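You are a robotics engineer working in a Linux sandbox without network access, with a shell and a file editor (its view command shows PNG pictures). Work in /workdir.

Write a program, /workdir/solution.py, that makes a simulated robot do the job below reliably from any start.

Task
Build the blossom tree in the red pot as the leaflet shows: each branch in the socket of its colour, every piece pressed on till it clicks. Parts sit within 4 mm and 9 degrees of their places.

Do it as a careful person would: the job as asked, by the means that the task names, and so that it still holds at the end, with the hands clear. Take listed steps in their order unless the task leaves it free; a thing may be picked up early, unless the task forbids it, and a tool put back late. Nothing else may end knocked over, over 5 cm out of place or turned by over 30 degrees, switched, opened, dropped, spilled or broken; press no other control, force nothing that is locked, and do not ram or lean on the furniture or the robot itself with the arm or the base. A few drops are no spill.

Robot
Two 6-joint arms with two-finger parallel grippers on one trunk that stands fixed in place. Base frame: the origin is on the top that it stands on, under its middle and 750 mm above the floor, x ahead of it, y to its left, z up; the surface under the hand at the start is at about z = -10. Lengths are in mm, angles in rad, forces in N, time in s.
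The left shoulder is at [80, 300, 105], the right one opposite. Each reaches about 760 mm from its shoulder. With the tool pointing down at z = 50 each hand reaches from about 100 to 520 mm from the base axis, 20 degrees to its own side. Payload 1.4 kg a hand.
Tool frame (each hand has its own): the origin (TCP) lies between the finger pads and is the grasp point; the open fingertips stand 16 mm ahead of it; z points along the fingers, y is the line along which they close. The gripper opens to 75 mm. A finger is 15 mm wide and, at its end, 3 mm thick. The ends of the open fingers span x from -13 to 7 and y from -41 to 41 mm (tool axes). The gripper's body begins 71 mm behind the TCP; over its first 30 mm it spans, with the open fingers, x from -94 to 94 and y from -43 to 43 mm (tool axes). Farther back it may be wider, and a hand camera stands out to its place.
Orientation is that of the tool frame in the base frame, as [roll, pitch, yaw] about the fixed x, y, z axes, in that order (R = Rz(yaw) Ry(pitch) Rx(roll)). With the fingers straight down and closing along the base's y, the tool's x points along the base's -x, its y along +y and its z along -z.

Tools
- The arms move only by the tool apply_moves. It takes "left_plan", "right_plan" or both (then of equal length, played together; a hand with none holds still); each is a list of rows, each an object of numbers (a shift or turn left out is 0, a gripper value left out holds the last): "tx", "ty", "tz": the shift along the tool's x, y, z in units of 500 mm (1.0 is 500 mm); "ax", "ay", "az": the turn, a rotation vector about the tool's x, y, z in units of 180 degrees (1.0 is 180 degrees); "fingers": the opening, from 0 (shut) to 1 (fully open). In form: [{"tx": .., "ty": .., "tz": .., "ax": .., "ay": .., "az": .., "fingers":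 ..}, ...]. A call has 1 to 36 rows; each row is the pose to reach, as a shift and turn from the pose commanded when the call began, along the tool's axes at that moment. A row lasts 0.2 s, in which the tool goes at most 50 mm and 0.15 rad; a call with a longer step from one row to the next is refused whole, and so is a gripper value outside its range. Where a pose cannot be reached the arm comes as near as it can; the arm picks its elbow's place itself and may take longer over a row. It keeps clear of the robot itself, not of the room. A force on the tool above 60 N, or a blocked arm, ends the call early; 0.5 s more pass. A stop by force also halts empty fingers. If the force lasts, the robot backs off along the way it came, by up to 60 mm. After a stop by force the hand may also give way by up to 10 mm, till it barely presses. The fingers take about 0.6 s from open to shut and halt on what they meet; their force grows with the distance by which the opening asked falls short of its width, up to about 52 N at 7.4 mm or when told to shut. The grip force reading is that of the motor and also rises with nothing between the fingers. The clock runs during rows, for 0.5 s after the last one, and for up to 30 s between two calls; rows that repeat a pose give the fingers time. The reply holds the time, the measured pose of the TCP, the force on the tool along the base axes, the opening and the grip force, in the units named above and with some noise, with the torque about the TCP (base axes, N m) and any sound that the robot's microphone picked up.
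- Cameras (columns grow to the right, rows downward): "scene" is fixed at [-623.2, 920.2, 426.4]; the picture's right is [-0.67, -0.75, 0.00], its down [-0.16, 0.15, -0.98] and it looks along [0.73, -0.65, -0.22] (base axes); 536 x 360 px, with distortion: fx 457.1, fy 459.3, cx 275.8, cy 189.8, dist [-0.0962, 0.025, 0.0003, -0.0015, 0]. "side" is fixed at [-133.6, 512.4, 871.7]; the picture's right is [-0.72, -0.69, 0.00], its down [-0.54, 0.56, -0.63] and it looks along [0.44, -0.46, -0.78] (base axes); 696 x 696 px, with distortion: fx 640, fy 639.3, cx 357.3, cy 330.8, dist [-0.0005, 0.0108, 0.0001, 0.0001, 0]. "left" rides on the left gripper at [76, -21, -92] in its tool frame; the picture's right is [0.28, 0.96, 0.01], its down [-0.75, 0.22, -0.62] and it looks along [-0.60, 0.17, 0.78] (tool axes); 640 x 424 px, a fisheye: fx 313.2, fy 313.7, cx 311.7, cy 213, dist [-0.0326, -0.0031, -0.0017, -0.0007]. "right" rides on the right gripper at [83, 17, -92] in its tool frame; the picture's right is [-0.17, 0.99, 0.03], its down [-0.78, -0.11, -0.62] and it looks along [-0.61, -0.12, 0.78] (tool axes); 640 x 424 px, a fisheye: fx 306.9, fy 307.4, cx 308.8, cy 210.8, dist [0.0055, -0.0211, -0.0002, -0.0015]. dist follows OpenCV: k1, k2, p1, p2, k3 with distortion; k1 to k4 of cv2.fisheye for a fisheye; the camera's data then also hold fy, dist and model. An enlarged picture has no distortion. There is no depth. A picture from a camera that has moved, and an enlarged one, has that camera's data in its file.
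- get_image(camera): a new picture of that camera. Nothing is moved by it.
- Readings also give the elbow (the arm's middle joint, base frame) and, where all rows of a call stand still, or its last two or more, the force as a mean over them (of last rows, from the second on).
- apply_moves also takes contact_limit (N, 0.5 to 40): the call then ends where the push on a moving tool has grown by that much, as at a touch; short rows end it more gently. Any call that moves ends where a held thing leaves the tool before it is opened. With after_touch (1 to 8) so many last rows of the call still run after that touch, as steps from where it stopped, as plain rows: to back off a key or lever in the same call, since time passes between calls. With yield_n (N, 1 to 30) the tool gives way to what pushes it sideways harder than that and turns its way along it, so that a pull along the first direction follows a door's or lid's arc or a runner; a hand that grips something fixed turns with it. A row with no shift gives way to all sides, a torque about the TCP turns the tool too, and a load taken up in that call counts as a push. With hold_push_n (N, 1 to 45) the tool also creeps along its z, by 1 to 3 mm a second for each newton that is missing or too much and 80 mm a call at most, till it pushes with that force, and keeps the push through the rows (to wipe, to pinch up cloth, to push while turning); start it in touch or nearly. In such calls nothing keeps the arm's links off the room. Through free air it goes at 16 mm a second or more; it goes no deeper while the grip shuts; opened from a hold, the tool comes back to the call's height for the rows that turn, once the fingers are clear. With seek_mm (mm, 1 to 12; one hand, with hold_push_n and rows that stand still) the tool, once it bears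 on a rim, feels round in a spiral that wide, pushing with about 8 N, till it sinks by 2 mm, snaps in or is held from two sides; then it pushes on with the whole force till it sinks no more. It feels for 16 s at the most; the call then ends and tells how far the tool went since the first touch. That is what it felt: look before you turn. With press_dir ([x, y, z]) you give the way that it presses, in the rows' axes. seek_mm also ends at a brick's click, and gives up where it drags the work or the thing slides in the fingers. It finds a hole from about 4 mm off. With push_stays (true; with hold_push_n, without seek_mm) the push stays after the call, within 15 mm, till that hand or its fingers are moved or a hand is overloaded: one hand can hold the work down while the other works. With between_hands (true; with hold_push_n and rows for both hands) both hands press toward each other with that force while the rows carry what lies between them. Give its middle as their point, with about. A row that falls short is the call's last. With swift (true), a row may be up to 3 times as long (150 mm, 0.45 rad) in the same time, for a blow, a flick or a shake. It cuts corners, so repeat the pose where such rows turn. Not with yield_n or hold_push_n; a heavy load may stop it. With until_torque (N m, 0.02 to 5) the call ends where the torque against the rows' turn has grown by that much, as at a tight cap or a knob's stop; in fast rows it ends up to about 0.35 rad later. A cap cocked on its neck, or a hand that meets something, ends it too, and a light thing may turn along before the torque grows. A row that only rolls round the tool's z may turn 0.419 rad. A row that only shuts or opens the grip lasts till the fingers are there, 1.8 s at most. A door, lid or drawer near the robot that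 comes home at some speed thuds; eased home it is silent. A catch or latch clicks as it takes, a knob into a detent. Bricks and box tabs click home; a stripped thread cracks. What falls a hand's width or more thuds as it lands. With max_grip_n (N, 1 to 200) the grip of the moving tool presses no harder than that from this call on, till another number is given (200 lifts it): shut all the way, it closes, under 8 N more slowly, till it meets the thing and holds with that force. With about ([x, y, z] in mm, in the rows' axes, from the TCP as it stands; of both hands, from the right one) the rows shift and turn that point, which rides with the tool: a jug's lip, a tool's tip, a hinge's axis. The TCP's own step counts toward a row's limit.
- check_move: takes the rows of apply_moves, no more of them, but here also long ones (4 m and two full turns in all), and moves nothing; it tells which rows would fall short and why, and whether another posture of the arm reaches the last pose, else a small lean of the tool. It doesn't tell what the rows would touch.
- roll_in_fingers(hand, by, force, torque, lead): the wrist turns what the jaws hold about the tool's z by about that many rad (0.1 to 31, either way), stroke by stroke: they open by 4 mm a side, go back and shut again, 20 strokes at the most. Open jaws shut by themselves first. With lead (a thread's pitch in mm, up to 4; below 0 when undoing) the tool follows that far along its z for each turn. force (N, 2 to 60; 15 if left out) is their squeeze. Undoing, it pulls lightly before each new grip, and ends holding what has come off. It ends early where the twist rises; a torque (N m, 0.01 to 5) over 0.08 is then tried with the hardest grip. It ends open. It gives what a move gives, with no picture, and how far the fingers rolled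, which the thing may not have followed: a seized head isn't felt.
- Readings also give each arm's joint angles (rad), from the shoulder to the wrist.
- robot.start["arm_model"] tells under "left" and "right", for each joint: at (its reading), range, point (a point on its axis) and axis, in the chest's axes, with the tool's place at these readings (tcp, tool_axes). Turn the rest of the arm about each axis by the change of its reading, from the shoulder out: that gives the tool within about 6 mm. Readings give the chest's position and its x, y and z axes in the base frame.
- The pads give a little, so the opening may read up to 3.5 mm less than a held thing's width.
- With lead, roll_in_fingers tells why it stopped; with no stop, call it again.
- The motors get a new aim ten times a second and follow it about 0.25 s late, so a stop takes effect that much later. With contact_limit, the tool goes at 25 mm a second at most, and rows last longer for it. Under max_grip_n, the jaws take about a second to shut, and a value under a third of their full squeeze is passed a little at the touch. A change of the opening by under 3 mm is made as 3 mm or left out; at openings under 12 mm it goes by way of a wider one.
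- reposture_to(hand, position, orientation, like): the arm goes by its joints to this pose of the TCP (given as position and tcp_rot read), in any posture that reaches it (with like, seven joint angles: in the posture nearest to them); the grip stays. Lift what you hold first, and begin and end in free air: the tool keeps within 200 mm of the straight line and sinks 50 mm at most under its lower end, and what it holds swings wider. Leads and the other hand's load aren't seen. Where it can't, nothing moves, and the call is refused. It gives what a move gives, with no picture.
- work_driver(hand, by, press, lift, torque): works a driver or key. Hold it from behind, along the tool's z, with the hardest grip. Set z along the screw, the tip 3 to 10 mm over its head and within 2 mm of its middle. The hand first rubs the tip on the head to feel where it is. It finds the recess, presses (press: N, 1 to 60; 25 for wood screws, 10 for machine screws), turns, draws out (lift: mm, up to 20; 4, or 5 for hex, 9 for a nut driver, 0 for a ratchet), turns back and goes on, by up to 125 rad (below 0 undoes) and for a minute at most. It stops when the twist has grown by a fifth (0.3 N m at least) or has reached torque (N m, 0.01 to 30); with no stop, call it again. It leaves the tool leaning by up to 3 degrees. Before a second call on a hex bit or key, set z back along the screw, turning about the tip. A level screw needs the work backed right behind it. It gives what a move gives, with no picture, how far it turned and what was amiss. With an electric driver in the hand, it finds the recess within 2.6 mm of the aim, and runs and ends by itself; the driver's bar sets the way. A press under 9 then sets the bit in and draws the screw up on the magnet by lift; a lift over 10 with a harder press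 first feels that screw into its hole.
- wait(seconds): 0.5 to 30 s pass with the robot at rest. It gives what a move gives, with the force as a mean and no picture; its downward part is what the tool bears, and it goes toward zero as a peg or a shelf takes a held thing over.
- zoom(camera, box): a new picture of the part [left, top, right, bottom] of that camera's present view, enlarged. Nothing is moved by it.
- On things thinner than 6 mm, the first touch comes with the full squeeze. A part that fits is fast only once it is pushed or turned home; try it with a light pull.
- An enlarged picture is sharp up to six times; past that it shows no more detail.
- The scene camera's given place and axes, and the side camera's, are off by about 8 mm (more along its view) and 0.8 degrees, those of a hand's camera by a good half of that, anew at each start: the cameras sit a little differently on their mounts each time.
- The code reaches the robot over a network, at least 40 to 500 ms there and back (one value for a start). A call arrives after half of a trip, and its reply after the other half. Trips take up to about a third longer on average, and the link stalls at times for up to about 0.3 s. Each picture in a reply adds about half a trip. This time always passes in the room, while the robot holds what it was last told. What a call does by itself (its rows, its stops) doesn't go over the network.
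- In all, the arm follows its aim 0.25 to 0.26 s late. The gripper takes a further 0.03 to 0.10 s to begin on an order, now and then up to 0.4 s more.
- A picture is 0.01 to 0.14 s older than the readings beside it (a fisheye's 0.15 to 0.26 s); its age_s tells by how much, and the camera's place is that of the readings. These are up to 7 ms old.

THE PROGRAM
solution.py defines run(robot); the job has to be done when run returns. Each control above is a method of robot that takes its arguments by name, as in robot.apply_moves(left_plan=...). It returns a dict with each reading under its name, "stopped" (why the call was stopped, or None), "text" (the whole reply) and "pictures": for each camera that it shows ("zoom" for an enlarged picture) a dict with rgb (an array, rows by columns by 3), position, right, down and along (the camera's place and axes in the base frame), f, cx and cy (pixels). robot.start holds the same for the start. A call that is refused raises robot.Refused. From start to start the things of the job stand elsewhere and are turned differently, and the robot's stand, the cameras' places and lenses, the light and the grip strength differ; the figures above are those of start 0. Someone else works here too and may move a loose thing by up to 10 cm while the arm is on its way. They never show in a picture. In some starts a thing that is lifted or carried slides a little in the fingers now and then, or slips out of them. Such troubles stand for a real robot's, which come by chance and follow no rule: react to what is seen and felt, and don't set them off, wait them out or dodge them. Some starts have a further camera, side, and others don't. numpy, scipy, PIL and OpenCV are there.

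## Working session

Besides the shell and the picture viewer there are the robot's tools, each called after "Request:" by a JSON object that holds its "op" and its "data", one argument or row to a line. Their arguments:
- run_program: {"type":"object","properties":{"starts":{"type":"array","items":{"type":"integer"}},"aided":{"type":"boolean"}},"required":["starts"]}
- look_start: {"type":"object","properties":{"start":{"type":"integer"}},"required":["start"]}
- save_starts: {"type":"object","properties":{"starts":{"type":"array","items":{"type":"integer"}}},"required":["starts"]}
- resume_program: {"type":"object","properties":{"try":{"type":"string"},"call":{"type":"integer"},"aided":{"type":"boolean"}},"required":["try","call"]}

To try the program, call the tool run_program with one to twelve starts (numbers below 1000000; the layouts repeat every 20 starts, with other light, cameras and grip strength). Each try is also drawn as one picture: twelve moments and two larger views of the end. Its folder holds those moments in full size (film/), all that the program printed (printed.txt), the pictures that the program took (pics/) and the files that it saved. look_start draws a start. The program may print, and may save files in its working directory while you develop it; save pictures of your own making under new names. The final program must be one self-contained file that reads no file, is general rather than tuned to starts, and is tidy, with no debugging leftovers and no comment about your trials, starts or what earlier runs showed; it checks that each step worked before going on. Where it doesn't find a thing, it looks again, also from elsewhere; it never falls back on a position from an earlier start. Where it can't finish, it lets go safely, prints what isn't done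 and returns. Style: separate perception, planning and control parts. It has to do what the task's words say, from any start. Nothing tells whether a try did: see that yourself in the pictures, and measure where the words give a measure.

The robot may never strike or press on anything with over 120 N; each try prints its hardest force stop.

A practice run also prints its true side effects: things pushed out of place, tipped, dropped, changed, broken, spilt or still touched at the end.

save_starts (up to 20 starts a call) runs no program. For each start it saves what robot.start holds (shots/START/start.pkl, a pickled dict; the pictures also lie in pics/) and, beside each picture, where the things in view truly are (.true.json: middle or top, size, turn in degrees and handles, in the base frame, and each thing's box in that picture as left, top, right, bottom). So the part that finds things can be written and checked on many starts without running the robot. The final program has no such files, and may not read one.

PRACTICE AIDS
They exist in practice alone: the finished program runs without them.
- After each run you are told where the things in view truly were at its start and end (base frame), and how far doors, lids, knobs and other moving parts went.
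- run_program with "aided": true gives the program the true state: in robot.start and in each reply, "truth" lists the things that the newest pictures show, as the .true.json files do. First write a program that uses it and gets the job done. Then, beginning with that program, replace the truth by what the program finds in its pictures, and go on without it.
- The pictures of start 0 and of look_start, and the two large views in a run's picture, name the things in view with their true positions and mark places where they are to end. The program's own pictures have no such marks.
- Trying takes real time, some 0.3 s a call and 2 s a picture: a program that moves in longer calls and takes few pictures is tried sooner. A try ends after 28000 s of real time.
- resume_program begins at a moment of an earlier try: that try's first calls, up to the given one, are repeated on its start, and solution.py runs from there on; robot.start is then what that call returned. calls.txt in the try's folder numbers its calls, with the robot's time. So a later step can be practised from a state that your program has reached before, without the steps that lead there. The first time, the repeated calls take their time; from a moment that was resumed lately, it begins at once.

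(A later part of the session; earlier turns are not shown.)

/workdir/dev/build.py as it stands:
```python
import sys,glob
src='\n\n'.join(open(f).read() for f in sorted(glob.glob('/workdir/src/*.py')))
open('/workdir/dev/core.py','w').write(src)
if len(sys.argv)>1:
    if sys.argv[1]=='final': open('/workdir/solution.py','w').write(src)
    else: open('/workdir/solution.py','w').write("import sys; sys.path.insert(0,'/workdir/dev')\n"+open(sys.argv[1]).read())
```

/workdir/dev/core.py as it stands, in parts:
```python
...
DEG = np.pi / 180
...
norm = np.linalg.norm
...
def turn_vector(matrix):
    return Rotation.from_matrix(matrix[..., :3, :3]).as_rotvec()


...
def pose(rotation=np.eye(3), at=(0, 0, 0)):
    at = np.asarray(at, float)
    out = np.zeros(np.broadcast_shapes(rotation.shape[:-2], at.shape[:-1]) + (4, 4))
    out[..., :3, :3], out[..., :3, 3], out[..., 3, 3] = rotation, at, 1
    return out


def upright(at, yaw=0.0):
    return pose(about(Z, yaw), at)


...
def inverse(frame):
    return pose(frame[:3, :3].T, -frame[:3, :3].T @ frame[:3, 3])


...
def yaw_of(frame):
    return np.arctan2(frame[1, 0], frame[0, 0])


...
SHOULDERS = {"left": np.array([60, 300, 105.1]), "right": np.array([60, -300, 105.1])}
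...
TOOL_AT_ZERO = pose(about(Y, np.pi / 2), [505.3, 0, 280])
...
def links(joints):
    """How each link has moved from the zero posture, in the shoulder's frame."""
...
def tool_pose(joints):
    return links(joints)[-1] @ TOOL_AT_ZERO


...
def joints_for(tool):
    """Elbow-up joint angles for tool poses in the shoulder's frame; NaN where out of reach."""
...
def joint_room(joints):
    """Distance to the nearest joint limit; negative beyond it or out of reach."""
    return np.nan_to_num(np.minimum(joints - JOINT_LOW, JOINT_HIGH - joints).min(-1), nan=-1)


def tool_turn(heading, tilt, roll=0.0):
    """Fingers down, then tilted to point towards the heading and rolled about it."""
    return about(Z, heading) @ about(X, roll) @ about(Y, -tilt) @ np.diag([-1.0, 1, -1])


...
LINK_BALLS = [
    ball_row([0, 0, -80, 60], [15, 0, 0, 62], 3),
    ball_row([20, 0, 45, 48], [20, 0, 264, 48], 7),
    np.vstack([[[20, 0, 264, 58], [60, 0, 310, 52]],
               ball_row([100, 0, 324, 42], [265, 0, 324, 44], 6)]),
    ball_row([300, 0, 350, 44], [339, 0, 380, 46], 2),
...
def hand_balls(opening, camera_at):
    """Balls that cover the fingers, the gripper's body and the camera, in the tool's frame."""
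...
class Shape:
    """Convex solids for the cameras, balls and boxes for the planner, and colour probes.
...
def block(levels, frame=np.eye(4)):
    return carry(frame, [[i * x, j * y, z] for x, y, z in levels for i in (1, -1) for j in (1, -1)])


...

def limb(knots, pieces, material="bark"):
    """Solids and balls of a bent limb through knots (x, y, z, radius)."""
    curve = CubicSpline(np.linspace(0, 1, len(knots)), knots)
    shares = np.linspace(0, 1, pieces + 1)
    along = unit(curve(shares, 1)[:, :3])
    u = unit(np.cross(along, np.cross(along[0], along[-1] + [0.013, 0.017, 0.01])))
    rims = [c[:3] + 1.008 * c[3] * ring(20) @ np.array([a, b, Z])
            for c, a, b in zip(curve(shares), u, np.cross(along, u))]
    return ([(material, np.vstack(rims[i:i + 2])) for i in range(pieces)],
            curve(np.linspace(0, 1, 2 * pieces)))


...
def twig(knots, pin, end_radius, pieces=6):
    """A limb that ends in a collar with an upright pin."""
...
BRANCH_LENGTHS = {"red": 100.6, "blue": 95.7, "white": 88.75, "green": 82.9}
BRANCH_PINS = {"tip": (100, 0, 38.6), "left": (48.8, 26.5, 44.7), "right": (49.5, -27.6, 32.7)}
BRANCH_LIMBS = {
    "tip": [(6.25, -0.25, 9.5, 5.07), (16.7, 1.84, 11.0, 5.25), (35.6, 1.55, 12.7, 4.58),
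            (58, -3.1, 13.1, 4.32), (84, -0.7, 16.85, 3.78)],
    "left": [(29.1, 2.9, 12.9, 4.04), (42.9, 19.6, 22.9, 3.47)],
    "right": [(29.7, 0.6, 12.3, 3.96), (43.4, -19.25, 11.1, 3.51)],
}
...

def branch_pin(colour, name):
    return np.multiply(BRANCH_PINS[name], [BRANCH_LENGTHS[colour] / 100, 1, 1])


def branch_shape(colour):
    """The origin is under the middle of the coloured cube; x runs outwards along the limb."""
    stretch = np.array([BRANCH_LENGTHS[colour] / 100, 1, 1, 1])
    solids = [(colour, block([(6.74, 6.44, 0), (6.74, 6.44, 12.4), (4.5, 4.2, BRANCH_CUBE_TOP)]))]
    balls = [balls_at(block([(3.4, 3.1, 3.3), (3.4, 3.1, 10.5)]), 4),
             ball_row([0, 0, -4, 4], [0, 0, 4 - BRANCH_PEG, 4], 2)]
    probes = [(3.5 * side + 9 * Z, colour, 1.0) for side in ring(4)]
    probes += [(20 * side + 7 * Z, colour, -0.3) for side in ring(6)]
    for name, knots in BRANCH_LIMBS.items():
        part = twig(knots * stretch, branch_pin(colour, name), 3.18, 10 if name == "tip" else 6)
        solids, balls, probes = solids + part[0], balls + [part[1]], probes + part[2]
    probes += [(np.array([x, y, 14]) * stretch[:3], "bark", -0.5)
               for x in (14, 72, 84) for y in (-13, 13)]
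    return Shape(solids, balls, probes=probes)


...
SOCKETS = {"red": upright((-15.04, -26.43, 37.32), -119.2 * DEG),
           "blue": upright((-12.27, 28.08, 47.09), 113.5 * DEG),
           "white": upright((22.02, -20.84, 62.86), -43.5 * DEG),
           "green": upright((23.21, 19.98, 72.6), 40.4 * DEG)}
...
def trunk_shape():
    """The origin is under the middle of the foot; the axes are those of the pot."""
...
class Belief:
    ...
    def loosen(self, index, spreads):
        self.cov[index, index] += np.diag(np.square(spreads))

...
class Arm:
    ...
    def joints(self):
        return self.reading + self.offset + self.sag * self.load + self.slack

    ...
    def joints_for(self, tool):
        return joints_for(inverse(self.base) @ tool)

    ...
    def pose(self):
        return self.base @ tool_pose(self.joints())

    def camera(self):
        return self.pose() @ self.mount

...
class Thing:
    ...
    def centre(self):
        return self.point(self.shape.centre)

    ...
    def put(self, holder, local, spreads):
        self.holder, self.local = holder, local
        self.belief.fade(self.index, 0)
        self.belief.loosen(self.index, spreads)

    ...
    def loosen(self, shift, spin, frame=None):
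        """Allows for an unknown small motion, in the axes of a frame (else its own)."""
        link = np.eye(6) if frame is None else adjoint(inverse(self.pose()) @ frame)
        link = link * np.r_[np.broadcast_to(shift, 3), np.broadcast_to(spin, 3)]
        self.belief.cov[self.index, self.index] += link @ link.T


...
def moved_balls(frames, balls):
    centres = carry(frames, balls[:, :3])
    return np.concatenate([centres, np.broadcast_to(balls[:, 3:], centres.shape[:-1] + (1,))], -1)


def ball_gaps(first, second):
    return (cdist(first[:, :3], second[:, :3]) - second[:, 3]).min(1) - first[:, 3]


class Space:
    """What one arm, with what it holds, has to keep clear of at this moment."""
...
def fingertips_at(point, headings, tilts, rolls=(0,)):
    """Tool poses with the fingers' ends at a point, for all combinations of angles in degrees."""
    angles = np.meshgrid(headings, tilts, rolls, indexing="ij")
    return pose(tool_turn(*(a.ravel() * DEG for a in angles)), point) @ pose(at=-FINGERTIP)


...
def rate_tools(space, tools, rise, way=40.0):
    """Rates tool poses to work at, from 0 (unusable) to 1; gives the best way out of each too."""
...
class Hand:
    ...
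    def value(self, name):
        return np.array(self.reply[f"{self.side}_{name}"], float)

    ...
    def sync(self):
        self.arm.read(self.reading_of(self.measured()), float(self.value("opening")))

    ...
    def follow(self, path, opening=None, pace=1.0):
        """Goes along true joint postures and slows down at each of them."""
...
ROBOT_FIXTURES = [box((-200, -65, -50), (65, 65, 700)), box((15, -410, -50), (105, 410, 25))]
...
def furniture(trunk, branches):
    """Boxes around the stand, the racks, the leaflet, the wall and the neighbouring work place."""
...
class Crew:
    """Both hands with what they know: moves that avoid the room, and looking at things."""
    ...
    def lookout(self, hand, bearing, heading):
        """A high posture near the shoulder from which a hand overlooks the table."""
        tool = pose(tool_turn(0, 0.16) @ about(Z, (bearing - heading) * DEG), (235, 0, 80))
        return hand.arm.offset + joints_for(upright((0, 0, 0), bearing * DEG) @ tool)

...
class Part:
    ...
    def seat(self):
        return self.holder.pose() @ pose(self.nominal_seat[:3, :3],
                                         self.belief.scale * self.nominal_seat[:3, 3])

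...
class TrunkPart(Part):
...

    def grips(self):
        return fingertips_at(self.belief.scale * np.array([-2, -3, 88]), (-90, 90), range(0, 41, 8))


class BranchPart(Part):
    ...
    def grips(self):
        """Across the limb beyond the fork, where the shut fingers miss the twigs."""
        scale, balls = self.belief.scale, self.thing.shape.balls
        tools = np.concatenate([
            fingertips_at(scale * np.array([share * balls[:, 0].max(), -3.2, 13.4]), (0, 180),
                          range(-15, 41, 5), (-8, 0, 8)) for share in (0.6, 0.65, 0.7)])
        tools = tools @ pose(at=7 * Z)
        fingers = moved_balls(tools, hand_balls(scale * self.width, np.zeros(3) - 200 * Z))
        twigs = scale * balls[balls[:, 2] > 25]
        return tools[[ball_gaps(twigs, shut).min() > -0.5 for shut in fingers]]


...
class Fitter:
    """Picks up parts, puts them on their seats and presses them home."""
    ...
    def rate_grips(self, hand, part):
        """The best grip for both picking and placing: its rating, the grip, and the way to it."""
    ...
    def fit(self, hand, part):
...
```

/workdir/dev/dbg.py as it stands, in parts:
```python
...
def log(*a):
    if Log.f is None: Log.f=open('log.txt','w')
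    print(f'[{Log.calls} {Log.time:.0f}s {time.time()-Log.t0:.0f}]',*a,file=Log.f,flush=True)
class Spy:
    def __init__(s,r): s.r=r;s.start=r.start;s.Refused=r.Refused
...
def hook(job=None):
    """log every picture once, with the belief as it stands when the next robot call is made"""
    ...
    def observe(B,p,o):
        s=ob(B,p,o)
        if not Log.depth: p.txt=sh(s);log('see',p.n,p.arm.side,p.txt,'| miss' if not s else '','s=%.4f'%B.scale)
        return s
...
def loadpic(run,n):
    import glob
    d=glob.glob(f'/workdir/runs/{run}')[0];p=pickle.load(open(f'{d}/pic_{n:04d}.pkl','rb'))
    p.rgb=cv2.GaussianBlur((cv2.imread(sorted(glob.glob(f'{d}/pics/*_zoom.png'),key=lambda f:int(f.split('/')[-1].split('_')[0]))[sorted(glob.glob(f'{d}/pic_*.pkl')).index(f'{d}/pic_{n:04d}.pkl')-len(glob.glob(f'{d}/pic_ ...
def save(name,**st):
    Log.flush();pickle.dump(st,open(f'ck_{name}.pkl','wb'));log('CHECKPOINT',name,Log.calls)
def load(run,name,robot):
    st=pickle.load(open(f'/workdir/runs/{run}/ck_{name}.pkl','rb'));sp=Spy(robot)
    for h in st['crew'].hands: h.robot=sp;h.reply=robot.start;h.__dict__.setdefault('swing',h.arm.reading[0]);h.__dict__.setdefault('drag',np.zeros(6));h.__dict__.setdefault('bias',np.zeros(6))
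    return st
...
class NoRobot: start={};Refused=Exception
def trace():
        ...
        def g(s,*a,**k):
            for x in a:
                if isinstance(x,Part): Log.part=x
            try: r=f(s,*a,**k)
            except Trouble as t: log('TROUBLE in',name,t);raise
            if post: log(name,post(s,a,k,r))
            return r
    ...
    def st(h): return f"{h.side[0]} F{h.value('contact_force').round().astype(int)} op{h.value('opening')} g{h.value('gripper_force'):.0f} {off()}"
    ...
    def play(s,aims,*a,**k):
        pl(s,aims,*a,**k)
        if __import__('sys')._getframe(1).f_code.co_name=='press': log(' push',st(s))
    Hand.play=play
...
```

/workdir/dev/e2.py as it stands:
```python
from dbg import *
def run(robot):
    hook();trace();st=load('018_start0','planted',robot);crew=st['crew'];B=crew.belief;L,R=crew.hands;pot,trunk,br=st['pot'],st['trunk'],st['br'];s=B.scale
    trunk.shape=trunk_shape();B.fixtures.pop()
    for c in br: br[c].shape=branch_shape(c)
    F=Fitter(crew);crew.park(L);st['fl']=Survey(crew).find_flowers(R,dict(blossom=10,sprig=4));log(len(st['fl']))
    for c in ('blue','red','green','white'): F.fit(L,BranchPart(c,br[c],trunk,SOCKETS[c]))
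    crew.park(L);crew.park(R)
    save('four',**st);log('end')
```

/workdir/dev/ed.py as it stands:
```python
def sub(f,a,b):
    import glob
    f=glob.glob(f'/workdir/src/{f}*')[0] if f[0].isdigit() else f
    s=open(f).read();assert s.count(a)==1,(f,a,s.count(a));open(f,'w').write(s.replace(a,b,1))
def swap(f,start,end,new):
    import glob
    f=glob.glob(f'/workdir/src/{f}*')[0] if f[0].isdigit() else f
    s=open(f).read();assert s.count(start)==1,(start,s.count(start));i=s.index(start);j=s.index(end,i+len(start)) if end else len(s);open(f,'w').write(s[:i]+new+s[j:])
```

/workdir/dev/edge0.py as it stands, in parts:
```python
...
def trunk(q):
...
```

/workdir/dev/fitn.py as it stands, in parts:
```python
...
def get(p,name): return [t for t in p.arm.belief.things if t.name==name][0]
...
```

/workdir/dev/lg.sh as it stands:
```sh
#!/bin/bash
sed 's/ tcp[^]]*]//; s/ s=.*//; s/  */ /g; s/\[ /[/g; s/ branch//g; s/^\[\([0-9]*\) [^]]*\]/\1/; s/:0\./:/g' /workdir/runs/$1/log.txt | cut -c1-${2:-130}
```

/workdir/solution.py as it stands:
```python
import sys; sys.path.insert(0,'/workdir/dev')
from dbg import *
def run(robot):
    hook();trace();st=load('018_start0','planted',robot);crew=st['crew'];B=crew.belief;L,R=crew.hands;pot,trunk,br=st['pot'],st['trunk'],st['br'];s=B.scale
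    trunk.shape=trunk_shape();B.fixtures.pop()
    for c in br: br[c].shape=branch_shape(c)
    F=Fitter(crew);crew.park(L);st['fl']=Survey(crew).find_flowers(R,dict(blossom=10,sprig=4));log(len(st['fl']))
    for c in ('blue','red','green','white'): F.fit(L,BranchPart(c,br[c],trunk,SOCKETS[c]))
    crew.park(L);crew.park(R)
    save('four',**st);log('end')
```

```bash
cd /workdir/dev; cat > g3.py <<'E'
from dbg import *
import glob
for d in sorted(glob.glob('/workdir/runs/01[359]_*/ck_wood.pkl')):
    r=d.split('/')[-2];st=load(r,'wood',NoRobot);crew=st['crew'];B=crew.belief;L,R=crew.hands;pot,trunk,br=st['pot'],st['trunk'],st['br'];s=B.scale
    B.fixtures=ROBOT_FIXTURES+furniture(trunk,br.values());trunk.shape=trunk_shape();F=Fitter(crew);t0=time.time()
    for c in br: br[c].shape=branch_shape(c)
    o=r[9:]+' T%.2f |'%F.rate_grips(L,TrunkPart('t',trunk,pot,np.eye(4)))[0];trunk.put(pot,np.eye(4),np.zeros(6))
    for c in ('red','blue','white','green'):
        p=BranchPart(c,br[c],trunk,SOCKETS[c]);th=br[c];balls=th.shape.balls
        par=np.array(np.meshgrid((.56,.6,.64,.68,.72),(0,180),np.arange(-15,41,3),(-8,0,8),indexing='ij')).reshape(4,-1).T
        G=np.concatenate([fingertips_at(s*np.array([f*BRANCH_LENGTHS[c],-3.2,13.4]),[h],[t],[ro]) for f,h,t,ro in par])@pose(at=7*Z)
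        fing=moved_balls(G,hand_balls(s*9,-200*Z));tw=np.array([ball_gaps(s*balls[balls[:,2]>25],x).min() for x in fing])
        a,_=rate_tools(Space(B,L.arm,17,[R.arm]),th.pose()@G,21);th.put(trunk,inverse(trunk.pose())@p.seat(),np.zeros(6));b,_=rate_tools(Space(B,L.arm,17,[R.arm]),th.pose()@G,21)
        for lim in (-.5,-9):
            i=(a*b*(tw>lim)).argmax();o+=' %.2f %.2f %4.1f (%.2f %3d %3d %2d)'%(a[i],b[i],min(9,tw[i]),*par[i]) if lim>-1 or i!=j else '';j=i
        o+='|'
    print(o.replace('0.','.'),'%.0f'%(time.time()-t0))
E
python3 g3.py
```

```text
0 T.56 | .37 .38  1.8 (.60   0   3  0)| .41 .43  7.7 (.68 180  12  0)| .31 .32  1.3 (.64   0  12  0)| .36 .27  7.0 (.68 180   3  0)| 1
21 T.38 | .39 .25  .8 (.60   0   0  0)| .41 .41  7.1 (.68 180   9  0)| .27 .28  3.0 (.68   0  18  0)| .27 .23  6.3 (.60   0  33  0)| 1
22 T.71 | .30 .42  .5 (.60   0   3  0)| .23 .21  6.1 (.64 180   3  0)| .31 .33 -.2 (.68   0   6 -8)| .27 .20  6.6 (.72 180   6  0)| 1
23 T.52 | .34 .35  .8 (.60   0   3  0)| .41 .41  7.9 (.68 180  18  0)| .28 .24 -.1 (.64   0   9  0)| .18 .19  5.8 (.60   0  36  0)| 1
24 T.65 | .40 .39  .7 (.60   0   3  0)| .38 .43  7.8 (.68 180  18  0)| .33 .30 -.0 (.64   0   9  0)| .26 .20  .9 (.64   0  12  0) .31 .30 -.6 (.68   0   6 -8)| 1
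28 T.67 | .34 .29 -.1 (.64   0  -6 -8)| .42 .42  7.8 (.68 180  18  0)| .24 .31 -.2 (.68   0   6 -8)| .19 .19  6.3 (.56   0  24  0)| 1
29 T.62 | .36 .25  .7 (.60   0  -3 -8)| .42 .42  7.7 (.68 180  15  0)| .31 .23 -.3 (.64   0   3 -8)| .25 .24  6.5 (.56   0  24  0)| 1
34 T.52 | .31 .35  .7 (.60   0   0  0)| .43 .42  7.7 (.68 180  12  0)| .27 .28  .3 (.68   0   9 -8)| .32 .25  .2 (.64   0  12  0)| 1
38 T.61 | .28 .24 -.1 (.60   0  -6 -8)| .42 .41  7.9 (.68 180  18  0)| .24 .24 -.2 (.64   0   3 -8)| .20 .21  6.4 (.56   0  24  0)| 1
```

```bash
cd /workdir/dev; python3 - <<'E'
from ed import *
swap('70','''        scale, balls = self.belief.scale, self.thing.shape.balls''','''        fingers = moved''','''        scale, balls, tools = self.belief.scale, self.thing.shape.balls, []
        curve = limb_curve(BRANCH_LIMBS["tip"] * branch_stretch(self.colour))
        for share in np.linspace(0.735, 0.885, 5):
            heading = np.arctan2(*curve(share, 1)[1::-1]) / DEG / 2
            tools.append(fingertips_at(scale * curve(share)[:3], (heading, heading + 180),
                                       range(-15, 41, 3), (-8, 0, 8)))
        tools = np.concatenate(tools) @ pose(at=7 * Z)
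''')
sub('70','''    def grips(self):
        """Across''','''    def __init__(self, colour, branch, trunk):
        super().__init__(f"{colour} branch", branch, trunk, SOCKETS[colour])
        self.colour = colour

    def grips(self):
        """Across''')
sub('20','''def limb(knots''','''def limb_curve(knots):
    return CubicSpline(np.linspace(0, 1, len(knots)), knots)


def limb(knots''')
sub('20','''    curve = CubicSpline(np.linspace(0, 1, len(knots)), knots)
    shares = np.linspace(0, 1, pieces + 1)
''','''    curve, shares = limb_curve(knots), np.linspace(0, 1, pieces + 1)
''')
sub('20','''def branch_pin(colour, name):
    return np.multiply(BRANCH_PINS[name], [BRANCH_LENGTHS[colour] / 100, 1, 1])
''','''def branch_stretch(colour):
    return np.array([BRANCH_LENGTHS[colour] / 100, 1, 1, 1])


def branch_pin(colour, name):
    return BRANCH_PINS[name] * branch_stretch(colour)[:3]
''')
sub('20','''    stretch = np.array([BRANCH_LENGTHS[colour] / 100, 1, 1, 1])
''','''    stretch = branch_stretch(colour)
''')
sub('e2.py',"for c in ('blue','red','green','white'): F.fit(L,BranchPart(c,br[c],trunk,SOCKETS[c]))","for c in SOCKETS: F.fit(L,BranchPart(c,br[c],trunk));save(c,**st)")
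sub('dbg.py',"log(' push',st(s))","log(' push',s.value('contact_force').round(),s.value('opening'))")
E
python3 build.py e2.py
```

```text
(no output)
```

Request:
{"op": "resume_program", "data": {
  "try": "018_start0",
  "call": 129
}}

```text
start 0: the program crashed; ended at 328 s after 61 calls; force stops 0; side effects: bt red is still touched; picture: runs/023_start0/film.png
truly, at the start (base frame, mm): tree trunk middle [414.0, 143.0, 73.0], turned -88.0 degrees; red banded branch middle [276.0, 419.0, 30.0], turned -60.0 degrees; blue banded branch middle [373.0, 289.0, 30.0], turned 67.0 degrees; white banded branch middle [369.0, 429.0, 30.0], turned -136.0 degrees; green banded branch middle [280.0, 294.0, 30.0], turned 140.0 degrees; yellow blossom middle [305.0, -120.0, 11.0], turned -82.0 degrees; yellow blossom middle [405.0, -253.0, 11.0], turned -94.0 degrees; yellow blossom middle [298.0, -240.0, 11.0], turned -99.0 degrees; yellow blossom middle [371.0, -357.0, 11.0], turned -71.0 degrees; green leaf sprig middle [280.0, -304.0, 11.0], turned -97.0 degrees; yellow blossom middle [414.0, -118.0, 11.0], turned -102.0 degrees; yellow blossom middle [305.0, -185.0, 11.0], turned -88.0 degrees; green leaf sprig middle [330.0, -307.0, 11.0], turned -79.0 degrees; yellow blossom middle [342.0, -247.0, 11.0], turned -94.0 degrees; yellow blossom middle [426.0, -294.0, 11.0], turned -78.0 degrees; green leaf sprig middle [352.0, -183.0, 11.0], turned -91.0 degrees
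truly, at the end (base frame, mm): tree trunk middle [287.0, 131.0, 94.0], turned -80.0 degrees; red banded branch middle [257.0, 54.0, 93.0], turned -81.0 degrees; blue banded branch middle [373.0, 289.0, 30.0], turned 67.0 degrees; white banded branch middle [369.0, 429.0, 30.0], turned -136.0 degrees; green banded branch middle [280.0, 294.0, 30.0], turned 140.0 degrees; yellow blossom middle [305.0, -120.0, 11.0], turned -82.0 degrees; yellow blossom middle [405.0, -253.0, 11.0], turned -94.0 degrees; yellow blossom middle [298.0, -240.0, 11.0], turned -99.0 degrees; yellow blossom middle [371.0, -357.0, 11.0], turned -71.0 degrees; green leaf sprig middle [280.0, -304.0, 11.0], turned -97.0 degrees; yellow blossom middle [414.0, -118.0, 11.0], turned -102.0 degrees; yellow blossom middle [305.0, -185.0, 11.0], turned -88.0 degrees; green leaf sprig middle [330.0, -307.0, 11.0], turned -79.0 degrees; yellow blossom middle [342.0, -247.0, 11.0], turned -94.0 degrees; yellow blossom middle [426.0, -294.0, 11.0], turned -78.0 degrees; green leaf sprig middle [352.0, -183.0, 11.0], turned -91.0 degrees
Traceback (most recent call last):
  File "solution.py", line 8, in run
    for c in SOCKETS: F.fit(L,BranchPart(c,br[c],trunk));save(c,**st)
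                      ~~~~~^^^^^^^^^^^^^^^^^^^^^^^^^^^^^
  File "/workdir/dev/core.py", line 1703, in fit
    self.push_home(hand, part)
    ~~~~~~~~~~~~~~^^^^^^^^^^^^
  File "/workdir/dev/dbg.py", line 86, in g
    try: r=f(s,*a,**k)
           ~^^^^^^^^^^
  File "/workdir/dev/core.py", line 1688, in push_home
    part.clicked = hand.press(thing.point(part.top), part.forces)
                   ~~~~~~~~~~^^^^^^^^^^^^^^^^^^^^^^^^^^^^^^^^^^^^
  File "/workdir/dev/core.py", line 1287, in press
    self.play(rest + pushes @ per_newton)
    ~~~~~~~~~^^^^^^^^^^^^^^^^^^^^^^^^^^^^
  File "/workdir/dev/dbg.py", line 100, in play
    pl(s,aims,*a,**k)
    ~~^^^^^^^^^^^^^^^
  File "/workdir/dev/core.py", line 1210, in play
    self.send(np.array(steps[first:first + 36]), opening, options)
    ~~~~~~~~~^^^^^^^^^^^^^^^^^^^^^^^^^^^^^^^^^^^^^^^^^^^^^^^^^^^^^
  File "/workdir/dev/dbg.py", line 63, in send
    def send(s,*a,**k): flush();return se(s,*a,**k)
                                       ~~^^^^^^^^^^
  File "/workdir/dev/core.py", line 1227, in send
    raise Trouble(self.reply["stopped"] or "the arm fell short")
core.Trouble: the arm fell short
```

```bash
cd /workdir/dev; ./lg.sh 023_start0 90 | grep -v " see \| line \|watch\| grip "
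```

```text
0 start
7 14
7 rate_grips left red 0.09 [58. -3. 22. -180. 3. 175.] [-0. 1. 40.]
15 pick DONE red clicked=False local[58.7 1.2 18.8 -179.9 -3. 178.3]
18 bring DONE red off[-0.2 0.3 23.7 0.1 -0.3 0.1] clicked=False local[58.7 1.2 18.8 -179.9
44 insert DONE red off[0.7 0.4 2.5 0.1 -0.1 -0.1] clicked=False local[59.1 2.3 17.9 179.1 
48 release DONE red off[1. 0.1 1.5 -0.6 -0.5 -0.7] clicked=() local[-15.4 -27.4 38.9 -0.6 
59 push [-2. 1. 11.] 0.0
60 push [-1. -1. 13.] 0.0
61 REPLY {'left hand out of reach, approached as far as the arm can': "row 12 (row 12: the
61 TROUBLE in push_home the arm fell short
```

```bash
cd /workdir/dev; ./lg.sh 023_start0 330 | sed -n '/^19 /,$p' | grep -v "DONE\| see "
```

```text
20 watch off[-0.9 1.8 24.6 -0.6 -0.2 -1.4]
21 line e[0.3 -0.3 -0.2] l F[2 -1 0] op9.2 g52 off[0.1 0.5 17.6 0. 0.2 -0.1]
23 watch off[-0.2 0.2 17.4 -0.1 0.2 -0.2]
24 line e[0.2 -0.8 3.1] l F[1 -3 2] op9.2 g52 off[0.8 0.5 11.9 0.3 -0.3 0. ]
25 line e[-0.1 -0.4 -1.1] l F[-1 2 -1] op9.2 g52 off[0.5 0.1 16.2 0.1 -0.2 -0. ]
27 watch off[0.1 -0. 16.8 0.3 -0.1 0. ]
28 line e[0.3 -0.6 3. ] l F[1 -1 1] op9.2 g52 off[0.5 0.7 11.9 0.2 -0.2 -0.2]
29 line e[-0.4 0.4 -2.4] l F[-1 1 -1] op9.2 g52 off[-0.3 -0.4 15.2 -0.1 0. -0.1]
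31 watch off[-0.6 -0.4 15.5 0. 0.1 -0.1]
32 line e[0.4 0.2 -1.8] l F[-2 2 -1] op9.2 g52 off[-0.4 0.2 15.5 -0.2 0.2 0.1]
33 line e[0.1 0.2 -0.3] l F[1 -2 0] op9.2 g52 off[-0.2 -0.2 16.7 -0.2 -0. 0.1]
34 line e[0.1 -0.7 3.9] l F[3 -4 3] op9.2 g52 off[0.8 0.2 12.6 0.2 -0.4 0.1]
35 line e[0.2 0.1 -1.3] l F[-1 0 -1] op9.2 g52 off[-0.1 0.4 16.4 0.2 0.1 -0.2]
37 watch off[-0.5 0.2 16.4 0.3 0.2 -0.1]
38 line e[0. -0.6 -0.4] l F[0 2 0] op9.2 g52 off[0.5 0.4 16.9 -0. 0.3 -0.2]
39 line e[0.6 0.2 -0.2] l F[0 0 0] op9.2 g52 off[-0.4 0.4 16.9 -0.2 0.1 0.1]
40 line e[0.5 0.7 -0.3] l F[2 -1 1] op9.2 g51 off[-0.8 0. 16.7 -0. -0. 0.2]
41 line e[0.1 0.4 -0.3] l F[1 0 0] op9.2 g52 off[-0.5 -0.3 16.7 -0. -0. 0.2]
42 line e[-0.4 -0.1 0. ] l F[1 -1 1] op9.2 g52 off[0.2 -0.3 17.1 -0. -0. -0. ]
43 line e[0.3 -0.8 3.1] l F[1 -2 3] op9.2 g52 off[0.8 1. 11.8 0.5 -0.4 -0.3]
44 line e[0.1 -0.6 2.1] l F[1 -2 3] op9.2 g52 off[0.7 0.4 2.5 0.1 -0.1 -0.1]
45 grip l F[1 -1 2] op17.2 g0 off[0.7 0.4 2.5 0.1 -0.1 -0.1]
46 line e[0.4 0.9 -3. ] l F[0 0 0] op17.2 g0 off[0.7 0.4 2.5 0.1 -0.1 -0.1]
48 watch off[1. 0.1 1.5 -0.6 -0.5 -0.7]
50 line e[-0. 0.8 0.2] l F[-1 0 2] op0.0 g38 off[1. 0.1 1.5 -0.6 -0.5 -0.7]
51 watch off[0.9 0.1 1.6 -0.6 -0.4 -0.6]
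52 line e[0. 0.8 -0.1] l F[0 1 1] op0.0 g38 off[0.9 0.1 1.6 -0.6 -0.4 -0.6]
53 line e[0. 0.8 -0.1] l F[0 0 1] op0.0 g38 off[0.9 0.1 1.6 -0.6 -0.4 -0.6]
54 line e[0. 0.8 -0.1] l F[-1 0 1] op0.0 g38 off[0.9 0.1 1.6 -0.6 -0.4 -0.6]
55 line e[0.5 -0.4 -0.4] l F[-1 0 1] op0.0 g38 off[0.9 0.1 1.6 -0.6 -0.4 -0.6]
56 line e[0.3 -0.7 -0.3] l F[0 0 0] op0.0 g38 off[0.9 0.1 1.6 -0.6 -0.4 -0.6]
57 line e[0.2 -0.5 -0.5] l F[-2 0 0] op0.0 g38 off[0.9 0.1 1.6 -0.6 -0.4 -0.6]
58 line e[-0. -0.8 2.2] l F[0 0 4] op0.0 g38 off[0.9 0.1 1.6 -0.6 -0.4 -0.6]
59 push [-2. 1. 11.] 0.0
60 push [-1. -1. 13.] 0.0
61 REPLY {'left hand out of reach, approached as far as the arm can': "row 12 (row 12: the arm would meet the robot's body; short by 15.0 mm and 0.07 rad)"}
61 TROUBLE in push_home the arm fell short
```

```bash
cd /workdir/dev; cat fitn.py; cat > e3.py <<'E'
from dbg import *
def run(robot):
    hook();crew=Crew(Spy(robot));L,R=crew.hands;rng=np.random.default_rng(1);out=[]
    for h,sg in ((L,1),(R,-1)):
        h.follow([h.arm.joints(),crew.lookout(h,-30*sg,-30*sg)]);n=0
        while n<(350 if sg>0 else 120):
            T=pose(tool_turn(sg*rng.uniform(-170,100)*DEG,rng.uniform(-5,50)*DEG,rng.normal(0,.2)),(rng.uniform(120,340),sg*rng.uniform(-120,260),rng.uniform(-30,190)))
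            q=h.arm.joints_for(T)
            if joint_room(q)<.02: continue
            n+=1;steps=inverse(tool_pose(h.aim))@tool_pose(np.linspace(h.aim,q,5)[1:])
            rows=[dict(zip(("tx","ty","tz","ax","ay","az"),map(float,row))) for row in np.c_[steps[:,:3,3]/500,turn_vector(steps)/np.pi]]
            r=robot.check_move(**{h.side+'_plan':rows});out.append((h.side,q,r['text'],h.mount))
            if n==1: log(r)
        h.follow([h.arm.joints(),crew.lookout(h,10*sg,10*sg)])
    pickle.dump(out,open('chk.pkl','wb'))
    for k in range(3):
        L.play([L.aim+[.1,0,0,0,0,0],L.aim,L.aim]);log((L.aim-L.arm.reading)/DEG)
        T=inverse(L.from_base)@tool_pose(L.aim)
        L.reply=robot.reposture_to(hand='left',position=[float(x) for x in T[:3,3]],orientation=[float(x) for x in Rotation.from_matrix(T[:3,:3]).as_euler('xyz')]);L.sync();log('rep',(L.aim-L.arm.reading)/DEG,L.reply['time'])
E
python3 build.py e3.py
```

```text
from dbg import *
from scipy.spatial import cKDTree
import glob
def flat(prm): return np.concatenate([np.ravel(np.array(v,float)) for v in prm.values()])
def unflat(prm,v):
    o={};i=0
    for k,x in prm.items(): x=np.array(x,float);o[k]=v[i:i+x.size].reshape(x.shape);i+=x.size
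    return o
def get(p,name): return [t for t in p.arm.belief.things if t.name==name][0]
def fit(build,prm,sig,views,ranges,vs=(2,.02)):
    """views: (picture, thing)"""
    v=flat(prm);v0=v.copy();sg=flat({k:np.broadcast_to(sig.get(k,sig.get('*',0)),np.shape(x)) for k,x in prm.items()});free=np.nonzero(sg>0)[0];nf=len(free)
    D=np.zeros((len(views),6));vs=np.r_[np.broadcast_to(vs[0],3),np.broadcast_to(vs[1],3)]
    for mm in ranges:
        S=build(unflat(prm,v));dX=np.zeros(S.points.shape+(nf,));kd=cKDTree(S.points)
        for a,i in enumerate(free):
            w=v.copy();w[i]+=1e-4;dX[...,a]=(build(unflat(prm,w)).points-S.points)/1e-4
        pr=np.r_[sg[free],np.tile(vs,len(views))];H=np.diag(1/pr**2);g=-np.r_[(v-v0)[free],D.ravel()]/pr**2;al=[]
        for gi,(p,t) in enumerate(views):
            B=t.belief;t.shape=S;p.arm.read(p.reading,p.opening);os_=outlines(B,p,[t])
            if not os_: continue
            o=os_[0];o.place(p,inverse(p.arm.camera()));rows=outline_rows(p,o)
            hv=[s[3][:,2:5]/s[3][:,5:] for s in paint(B,p)[1] if s[1] is t];a=np.vstack(hv);b=np.vstack([np.roll(h,-1,0) for h in hv]);e=b-a
            tt=np.clip(((o.points[:,None]-a)*e).sum(2)/((e*e).sum(1)+1e-12),0,1);k=norm(a+tt[...,None]*e-o.points[:,None],axis=2).argmin(1);tt=tt[np.arange(len(k)),k][:,None,None]
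            d=dX[kd.query(a[k])[1]]*(1-tt)+dX[kd.query(b[k])[1]]*tt
            L=max(2.5,mm*o.per_mm);r,s=find_edges(p,o,L)
            J=np.c_[np.einsum('ij,ijk->ik',rows[:,:3]*B.scale,d),rows[:,:6]]
            wt=(s>.08)*np.minimum(s/.3,1)/(1+(r/(.4*L))**2)**2/max(1,L/4)**2/2
            ix=np.r_[np.arange(nf),nf+6*gi+np.arange(6)];H[np.ix_(ix,ix)]+=J.T@(J*wt[:,None]);g[ix]+=J.T@(wt*r);al.append(np.where(s>.08,abs(r),99))
        st=np.linalg.solve(H,g);v[free]+=st[:nf];D+=st[nf:].reshape(-1,6);al=np.concatenate(al)
        for (p,t),x in zip(views,st[nf:].reshape(-1,6)): t.local=t.local@small_pose(x)
        print(mm,len(al),'med %.2f <1px %.2f'%(np.median(al),(al<1).mean()),end=' | ')
    print('\nview mean',D.mean(0)*[1,1,1,57,57,57],'sd',D.std(0)*[1,1,1,57,57,57])
    for p,t in views: t.shape=build(unflat(prm,v))
    return unflat(prm,v)
def show(views,cols=3,size=533): sheet([draw(t.belief,p,[t],size,str(p.n),True) for p,t in views],'a',cols)
```

Request:
{"op": "run_program", "data": {
  "starts": [0],
  "aided": true
}}

```text
start 0: the program ran to its end; ended at 144 s after 482 calls; force stops 0; side effects: none; picture: runs/024_start0/film.png
truly, at the start (base frame, mm): tree trunk middle [414.0, 143.0, 73.0], turned -88.0 degrees; red banded branch middle [276.0, 419.0, 30.0], turned -60.0 degrees; blue banded branch middle [373.0, 289.0, 30.0], turned 67.0 degrees; white banded branch middle [369.0, 429.0, 30.0], turned -136.0 degrees; green banded branch middle [280.0, 294.0, 30.0], turned 140.0 degrees; yellow blossom middle [305.0, -120.0, 11.0], turned -82.0 degrees; yellow blossom middle [405.0, -253.0, 11.0], turned -94.0 degrees; yellow blossom middle [298.0, -240.0, 11.0], turned -99.0 degrees; yellow blossom middle [371.0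, -357.0, 11.0], turned -71.0 degrees; green leaf sprig middle [280.0, -304.0, 11.0], turned -97.0 degrees; yellow blossom middle [414.0, -118.0, 11.0], turned -102.0 degrees; yellow blossom middle [305.0, -185.0, 11.0], turned -88.0 degrees; green leaf sprig middle [330.0, -307.0, 11.0], turned -79.0 degrees; yellow blossom middle [342.0, -247.0, 11.0], turned -94.0 degrees; yellow blossom middle [426.0, -294.0, 11.0], turned -78.0 degrees; green leaf sprig middle [352.0, -183.0, 11.0], turned -91.0 degrees
truly, at the end (base frame, mm): tree trunk middle [414.0, 143.0, 73.0], turned -88.0 degrees; red banded branch middle [276.0, 419.0, 30.0], turned -60.0 degrees; blue banded branch middle [373.0, 289.0, 30.0], turned 67.0 degrees; white banded branch middle [369.0, 429.0, 30.0], turned -136.0 degrees; green banded branch middle [280.0, 294.0, 30.0], turned 140.0 degrees; yellow blossom middle [305.0, -120.0, 11.0], turned -82.0 degrees; yellow blossom middle [405.0, -253.0, 11.0], turned -94.0 degrees; yellow blossom middle [298.0, -240.0, 11.0], turned -99.0 degrees; yellow blossom middle [371.0, -357.0, 11.0], turned -71.0 degrees; green leaf sprig middle [280.0, -304.0, 11.0], turned -97.0 degrees; yellow blossom middle [414.0, -118.0, 11.0], turned -102.0 degrees; yellow blossom middle [305.0, -185.0, 11.0], turned -88.0 degrees; green leaf sprig middle [330.0, -307.0, 11.0], turned -79.0 degrees; yellow blossom middle [342.0, -247.0, 11.0], turned -94.0 degrees; yellow blossom middle [426.0, -294.0, 11.0], turned -78.0 degrees; green leaf sprig middle [352.0, -183.0, 11.0], turned -91.0 degrees
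```

```bash
cd /workdir/dev; ./lg.sh 024_start0 300; python3 - <<'E'
import pickle,re,collections
o=pickle.load(open('/workdir/runs/024_start0/chk.pkl','rb'))
print(collections.Counter(tuple(set(re.findall(r'row \d+: ([^;]*);',t))) for _,_,t,_ in o))
E
```

```text
0 start
3 {'stopped': None, 'text': 'every row is in reach', 'every row is in reach': '', 'truth': [{'name': 'tree trunk', 'centre': [414.0, 143.0, 73.0], 'size': [76.0, 59.0, 159.0], 'yaw': -88.0, 'tilt': 0, 'foot_top_z': [-6.0, 153.0]}, {'name': 'red banded', 'centre': [276.0, 419.0, 30.0], 'size': [106.0
5 {'stopped': None, 'text': 'every row is in reach', 'every row is in reach': '', 'truth': [{'name': 'tree trunk', 'centre': [414.0, 143.0, 73.0], 'size': [76.0, 59.0, 159.0], 'yaw': -88.0, 'tilt': 0, 'foot_top_z': [-6.0, 153.0]}, {'name': 'red banded', 'centre': [276.0, 419.0, 30.0], 'size': [106.0
7 [-0.06 -0.32 0.23 -0.1 -0.1 0.05]
7 rep [-0.06 -0.36 0.27 -0.1 -0.11 0.09] 138.7
8 [-0.06 -0.34 0.25 -0.1 -0.11 0.08]
8 rep [-0.06 -0.34 0.25 -0.1 -0.11 0.08] 141.0
9 [-0.24 -0.05 0.04 -0.12 0.12 -0.19]
9 rep [-0.24 -0.05 0.01 -0.1 0.12 -0.19] 143.4
Counter({(): 451, ("the arm would meet the robot's body",): 19})
```

```bash
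cd /workdir/dev; cat > u3.py <<'E'
from dbg import *
import re
o=pickle.load(open('/workdir/runs/024_start0/chk.pkl','rb'));rows=[]
for side,q,t,m in o:
    base=pose(at=SHOULDERS[side]);fr=[base@f for f in links(q)];T=fr[5]@TOOL_AT_ZERO
    hb=moved_balls(T,hand_balls(75,m[:3,3]));lb=[moved_balls(f,b) for f,b in zip(fr,LINK_BALLS)]
    b=np.vstack([hb,lb[3],lb[4]]);col=(norm(b[:,:2],axis=1)-b[:,3]);own=ball_gaps(hb,np.vstack(lb[:2]))
    rows.append(('row 4' in t,col.min(),own.min(),ball_gaps(hb,lb[2]).min(),(b[:,0]-b[:,3]).min(),*(T@m)[:3,3],*q/DEG,float((re.findall(r'by ([\d.]+) mm',t) or [0])[-1])))
r=np.array(rows);print(r[r[:,0]>0].round().astype(int));g=r[r[:,0]==0]
for k in (1,2,3,4): print(np.sort(g[:,k])[:14].round())
E
python3 u3.py
```

```text
[[   1  178  -33   87   46  209  299   67  -57  -33   74   52    2   95   66]
 [   1  255   -7   89  114  142  274   36  -21  -40   72   20  -11   19   39]
 [   1   34   67   86   33   95  137   57  -87    9   41   32   13   14   18]
 [   1  178  -33   88   28   56  238  115  -49  -63   60   49   -3  -10   24]
 [   1   22  105   84   22   75  104   13  -88    1   54    2   23    0    6]
 [   1  195  -48   90   57  152  162  173  -26  -64   58   76   11 -117   33]
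 [   1  131   17   85   48  201  257   66  -71  -30   74   34    7   76   31]
 [   1  174  -35   90   91  117  166  123  -20  -52   61   67   11  -79   44]
 [   1  205  -21   79   89  120  240  107  -47  -34   53   47   32  -12   13]
 [   1  223  -14   88   91  117  231   94  -36   -4   50   48    4   -3    5]
 [   1  176   41   88   56   86  175   24  -44  -41   79    8   -1  -26   35]
 [   1  225  -29   87  103  127  282   79  -25  -13   56   45  -18   27   32]
 [   1  140  -16   76   30   60  158    4  -71  -28   73   52   37 -102   33]
 [   1   19  130   73   10   41  -25   70   84   -6   40   42  -41   79   14]]
[ 3. 12. 14. 21. 24. 28. 29. 36. 37. 40. 44. 46. 48. 52.]
[-58. -54. -42. -26. -12. -11. -10.  -8.  -7.  -7.  -6.  -3.  -3.   4.]
[66. 66. 66. 67. 67. 67. 67. 67. 67. 67. 67. 68. 68. 69.]
[-17. -17. -14. -14. -14.  -9.  -8.  -8.  -2.   0.   1.   2.   6.   6.]
```

```bash
cd /workdir/dev; cat > f6.py <<'E'
from fitn import *
import sys
def build(p):
    solids=[(C,block([(*p['cube'][:2],0),p['cube'],p['top']])),('bark',block([(*p['peg'][:2],0),p['peg']]))]
    for n in BRANCH_LIMBS: solids+=twig(p[n],p['p'+n],3.18,10 if n=='tip' else 6)[0]
    return Shape(solids)
for C in sys.argv[1:]:
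    V=[]
    for r in ['020_start0','022_start0','023_start0']+[x.split('/')[-2] for x in glob.glob('/workdir/runs/019*/ck_wood.pkl')]:
        c=[]
        for l in open(f'/workdir/runs/{r}/log.txt'):
            if ' see ' in l and f'{C} branch:' in l and float(l.split(f'{C} branch:')[1][:4])>.66 and (r>'02' or l.count(':')>1): c.append(int(l.split(' see ')[1].split()[0]))
        for n in sorted(set(c))[:10]:
            p=loadpic(r,n);t=get(p,C+' branch');t.shape=branch_shape(C);t.loosen(1,DEG)
            if observe(t.belief,p,[t]) and p.focal[0]/norm(t.centre()-p.arm.camera()[:3,3])>2.5: V.append((p,t))
    st=branch_stretch(C);prm=dict(cube=(6.74,6.44,12.4),top=(4.5,4.2,14.7),peg=(3.7,2.6,-14.5))
    for n in BRANCH_LIMBS: prm[n]=BRANCH_LIMBS[n]*st;prm['p'+n]=branch_pin(C,n)
    print(C,len(V));o=fit(build,prm,{'*':1},V,(1.3,1,.7,.5),(.7,.01))
    for k in o: print(k,(o[k]-prm[k] if k not in('cube','top','peg') else o[k]).round(1).tolist(),end=' ')
    print()
E
(python3 f6.py red white > /tmp/a.txt &  python3 f6.py blue green > /tmp/b.txt; wait); cat /tmp/a.txt /tmp/b.txt | sed 's/0\././g'
```

```text
red 34
1.3 8066 med .46 <1px .74 | 1 8014 med .43 <1px .79 | .7 8025 med .41 <1px .80 | .5 8017 med .40 <1px .81 | 
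view mean [-.24  .01  .08  .11  .08 -.04] sd [.13 .13 .09 .12 .1  .1 ]
cube [6.5, 6.5, 12.1] top [5.5, 4.7, 14.4] peg [3.7, 2.9, -13.4] tip [[.5, .6, .3, .5], [-.1, .1, .1, -.1], [.2, .0, -.0, .1], [-.3, .1, .1, -.0], [-.4, .1, -.3, -.0]] ptip [.1, .2, .0] left [[-.2, -.1, -.1, .1], [.2, -.2, -.2, .1]] pleft [.1, .1, .0] right [[-.0, .2, -.2, .2], [.5, .0, .0, -.1]] pright [.4, .1, .0] 
white 13
1.3 3273 med .41 <1px .81 | 1 3261 med .37 <1px .82 | .7 3277 med .37 <1px .82 | .5 3281 med .36 <1px .83 | 
view mean [-.05  .03 -.03  .01 -.01 -.02] sd [.09 .07 .08 .04 .06 .04]
cube [6.7, 6.4, 12.5] top [4.6, 4.4, 14.5] peg [3.8, 2.6, -14.4] tip [[-.3, -.2, -.0, .0], [-.8, -.3, -.2, .0], [.4, .2, -.1, -.0], [-.3, .0, -.2, -.0], [-.1, .0, -.0, .0]] ptip [.0, .1, -.1] left [[-.1, -.4, -.2, -.1], [.0, .0, .2, .0]] pleft [.1, .1, -.0] right [[-.1, .4, .5, .1], [-.2, .1, -.1, -.0]] pright [-.0, .0, -.0] 
blue 41
1.3 8769 med .46 <1px .74 | 1 8757 med .42 <1px .79 | .7 8777 med .39 <1px .79 | .5 8753 med .38 <1px .80 | 
view mean [-.07 -.03  .02  .01 -.   -.06] sd [.12 .11 .15 .09 .11 .09]
cube [7.0, 6.4, 12.5] top [5.1, 4.4, 14.4] peg [3.7, 2.9, -13.5] tip [[-.3, .1, -.1, .3], [-.3, .0, .1, -.1], [.5, -.0, .2, -.0], [-.2, .0, .0, .0], [-.3, -.1, -.1, .0]] ptip [.1, .1, .0] left [[.0, -.2, -.2, .0], [.3, -.1, .1, .0]] pleft [.1, .1, .0] right [[.1, .4, .2, .1], [.3, .0, .1, -.1]] pright [.3, .1, .0] 
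green 21
1.3 5476 med .59 <1px .67 | 1 5443 med .47 <1px .75 | .7 5453 med .43 <1px .78 | .5 5451 med .42 <1px .78 | 
view mean [ .13  .03 -.05  .07 -.03 -.1 ] sd [.23 .17 .28 .18 .21 .12]
cube [6.6, 6.4, 12.5] top [5.0, 4.4, 14.3] peg [3.6, 2.8, -14.8] tip [[.2, -.4, -.1, .1], [-.0, -.0, -.2, .1], [.2, .2, -.1, .0], [-.7, .1, .2, .1], [-.7, .1, -.3, .0]] ptip [.2, .3, -.1] left [[-.5, -.7, -.5, .1], [-.2, .2, .4, .0]] pleft [-.1, .2, .0] right [[.1, -.0, .2, -.1], [-.5, -.1, .3, .0]] pright [-.1, .2, .0] 
```

```bash
cd /workdir/dev; cat > f7.py <<'E'
from fitn import *
def build(p):
    for c in list(SOCKETS): core.SOCKETS[c]=upright(p[c][:3],p[c][3]*DEG)
    core.TRUNK_STEM=p['stem']
    for n in ('left','right'): core.CROWN_PINS[n]=p['p'+n];core.CROWN_LIMBS[n]=p[n]
    return trunk_shape()
V=[]
for r in ['018_start0','020_start0','022_start0','023_start0']+[x.split('/')[-2] for x in glob.glob('/workdir/runs/019*/ck_wood.pkl')]:
    c=[]
    for l in open(f'/workdir/runs/{r}/log.txt'):
        if ' see ' in l and f'trunk:' in l and float(l.split(f'trunk:')[1][:4])>.66: c.append(int(l.split(' see ')[1].split()[0]))
    for n in sorted(set(c))[:7 if r[:3]!='019' else 3]:
        p=loadpic(r,n);t=get(p,'trunk');t.shape=trunk_shape();t.loosen(1,DEG)
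        if observe(t.belief,p,[t]) and p.focal[0]/norm(t.centre()-p.arm.camera()[:3,3])>2: V.append((p,t))
prm={c:np.r_[T[:3,3],yaw_of(T)/DEG] for c,T in SOCKETS.items()};prm['stem']=np.array(TRUNK_STEM)
for n in ('left','right'): prm['p'+n]=CROWN_PINS[n].copy();prm[n]=np.array(CROWN_LIMBS[n])
print(len(V));o=fit(build,prm,{'*':1},V,(1.3,1,.7,.5),(.7,.01))
for k in o: print(k,o[k].round(2).tolist(),abs(o[k]-prm[k]).max().round(2))
E
python3 f7.py
```

```text
Traceback (most recent call last):
  File "/workdir/dev/f7.py", line 13, in <module>
    p=loadpic(r,n);t=get(p,'trunk');t.shape=trunk_shape();t.loosen(1,DEG)
                     ~~~^^^^^^^^^^^
  File "/workdir/dev/fitn.py", line 9, in get
    def get(p,name): return [t for t in p.arm.belief.things if t.name==name][0]
                            ~~~~~~~~~~~~~~~~~~~~~~~~~~~~~~~~~~~~~~~~~~~~~~~~^^^
IndexError: list index out of range
```

```bash
cd /workdir/dev; sed -i "s/for n in sorted(set(c))\[:7 if r\[:3\]!='019' else 3\]/for n in (sorted(set(c))[:7] if r[:3]!='019' else sorted(set(c))[-7:-2])/" f7.py; python3 f7.py
```

```text
27
1.3 6928 med 0.42 <1px 0.78 | 1 6930 med 0.39 <1px 0.81 | 0.7 6945 med 0.38 <1px 0.81 | 0.5 6943 med 0.37 <1px 0.82 | 
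view mean [ 0.02  0.1  -0.04 -0.03  0.12 -0.01] sd [0.07 0.1  0.15 0.05 0.05 0.07]
red [-15.24, -26.48, 37.29, -119.75] 0.55
blue [-12.36, 27.96, 46.98, 113.7] 0.2
white [21.92, -20.87, 62.89, -43.47] 0.1
green [23.02, 19.88, 72.61, 40.04] 0.36
stem [[2.11, 6.03, 4.48, 10.12], [-1.81, -2.83, 26.99, 11.09], [-0.92, -0.27, 48.24, 9.45], [1.25, 2.96, 69.98, 8.44], [-1.92, -4.31, 92.12, 5.51]] 0.82
pleft [-7.24, 24.02, 129.56] 0.3
left [[-0.21, -0.48, 89.33, 5.55], [-5.04, 16.37, 108.36, 4.27]] 0.57
pright [-4.46, -24.5, 117.72] 0.16
right [[-0.19, -2.16, 89.44, 5.55], [-3.24, -17.55, 97.64, 4.46]] 0.56
```

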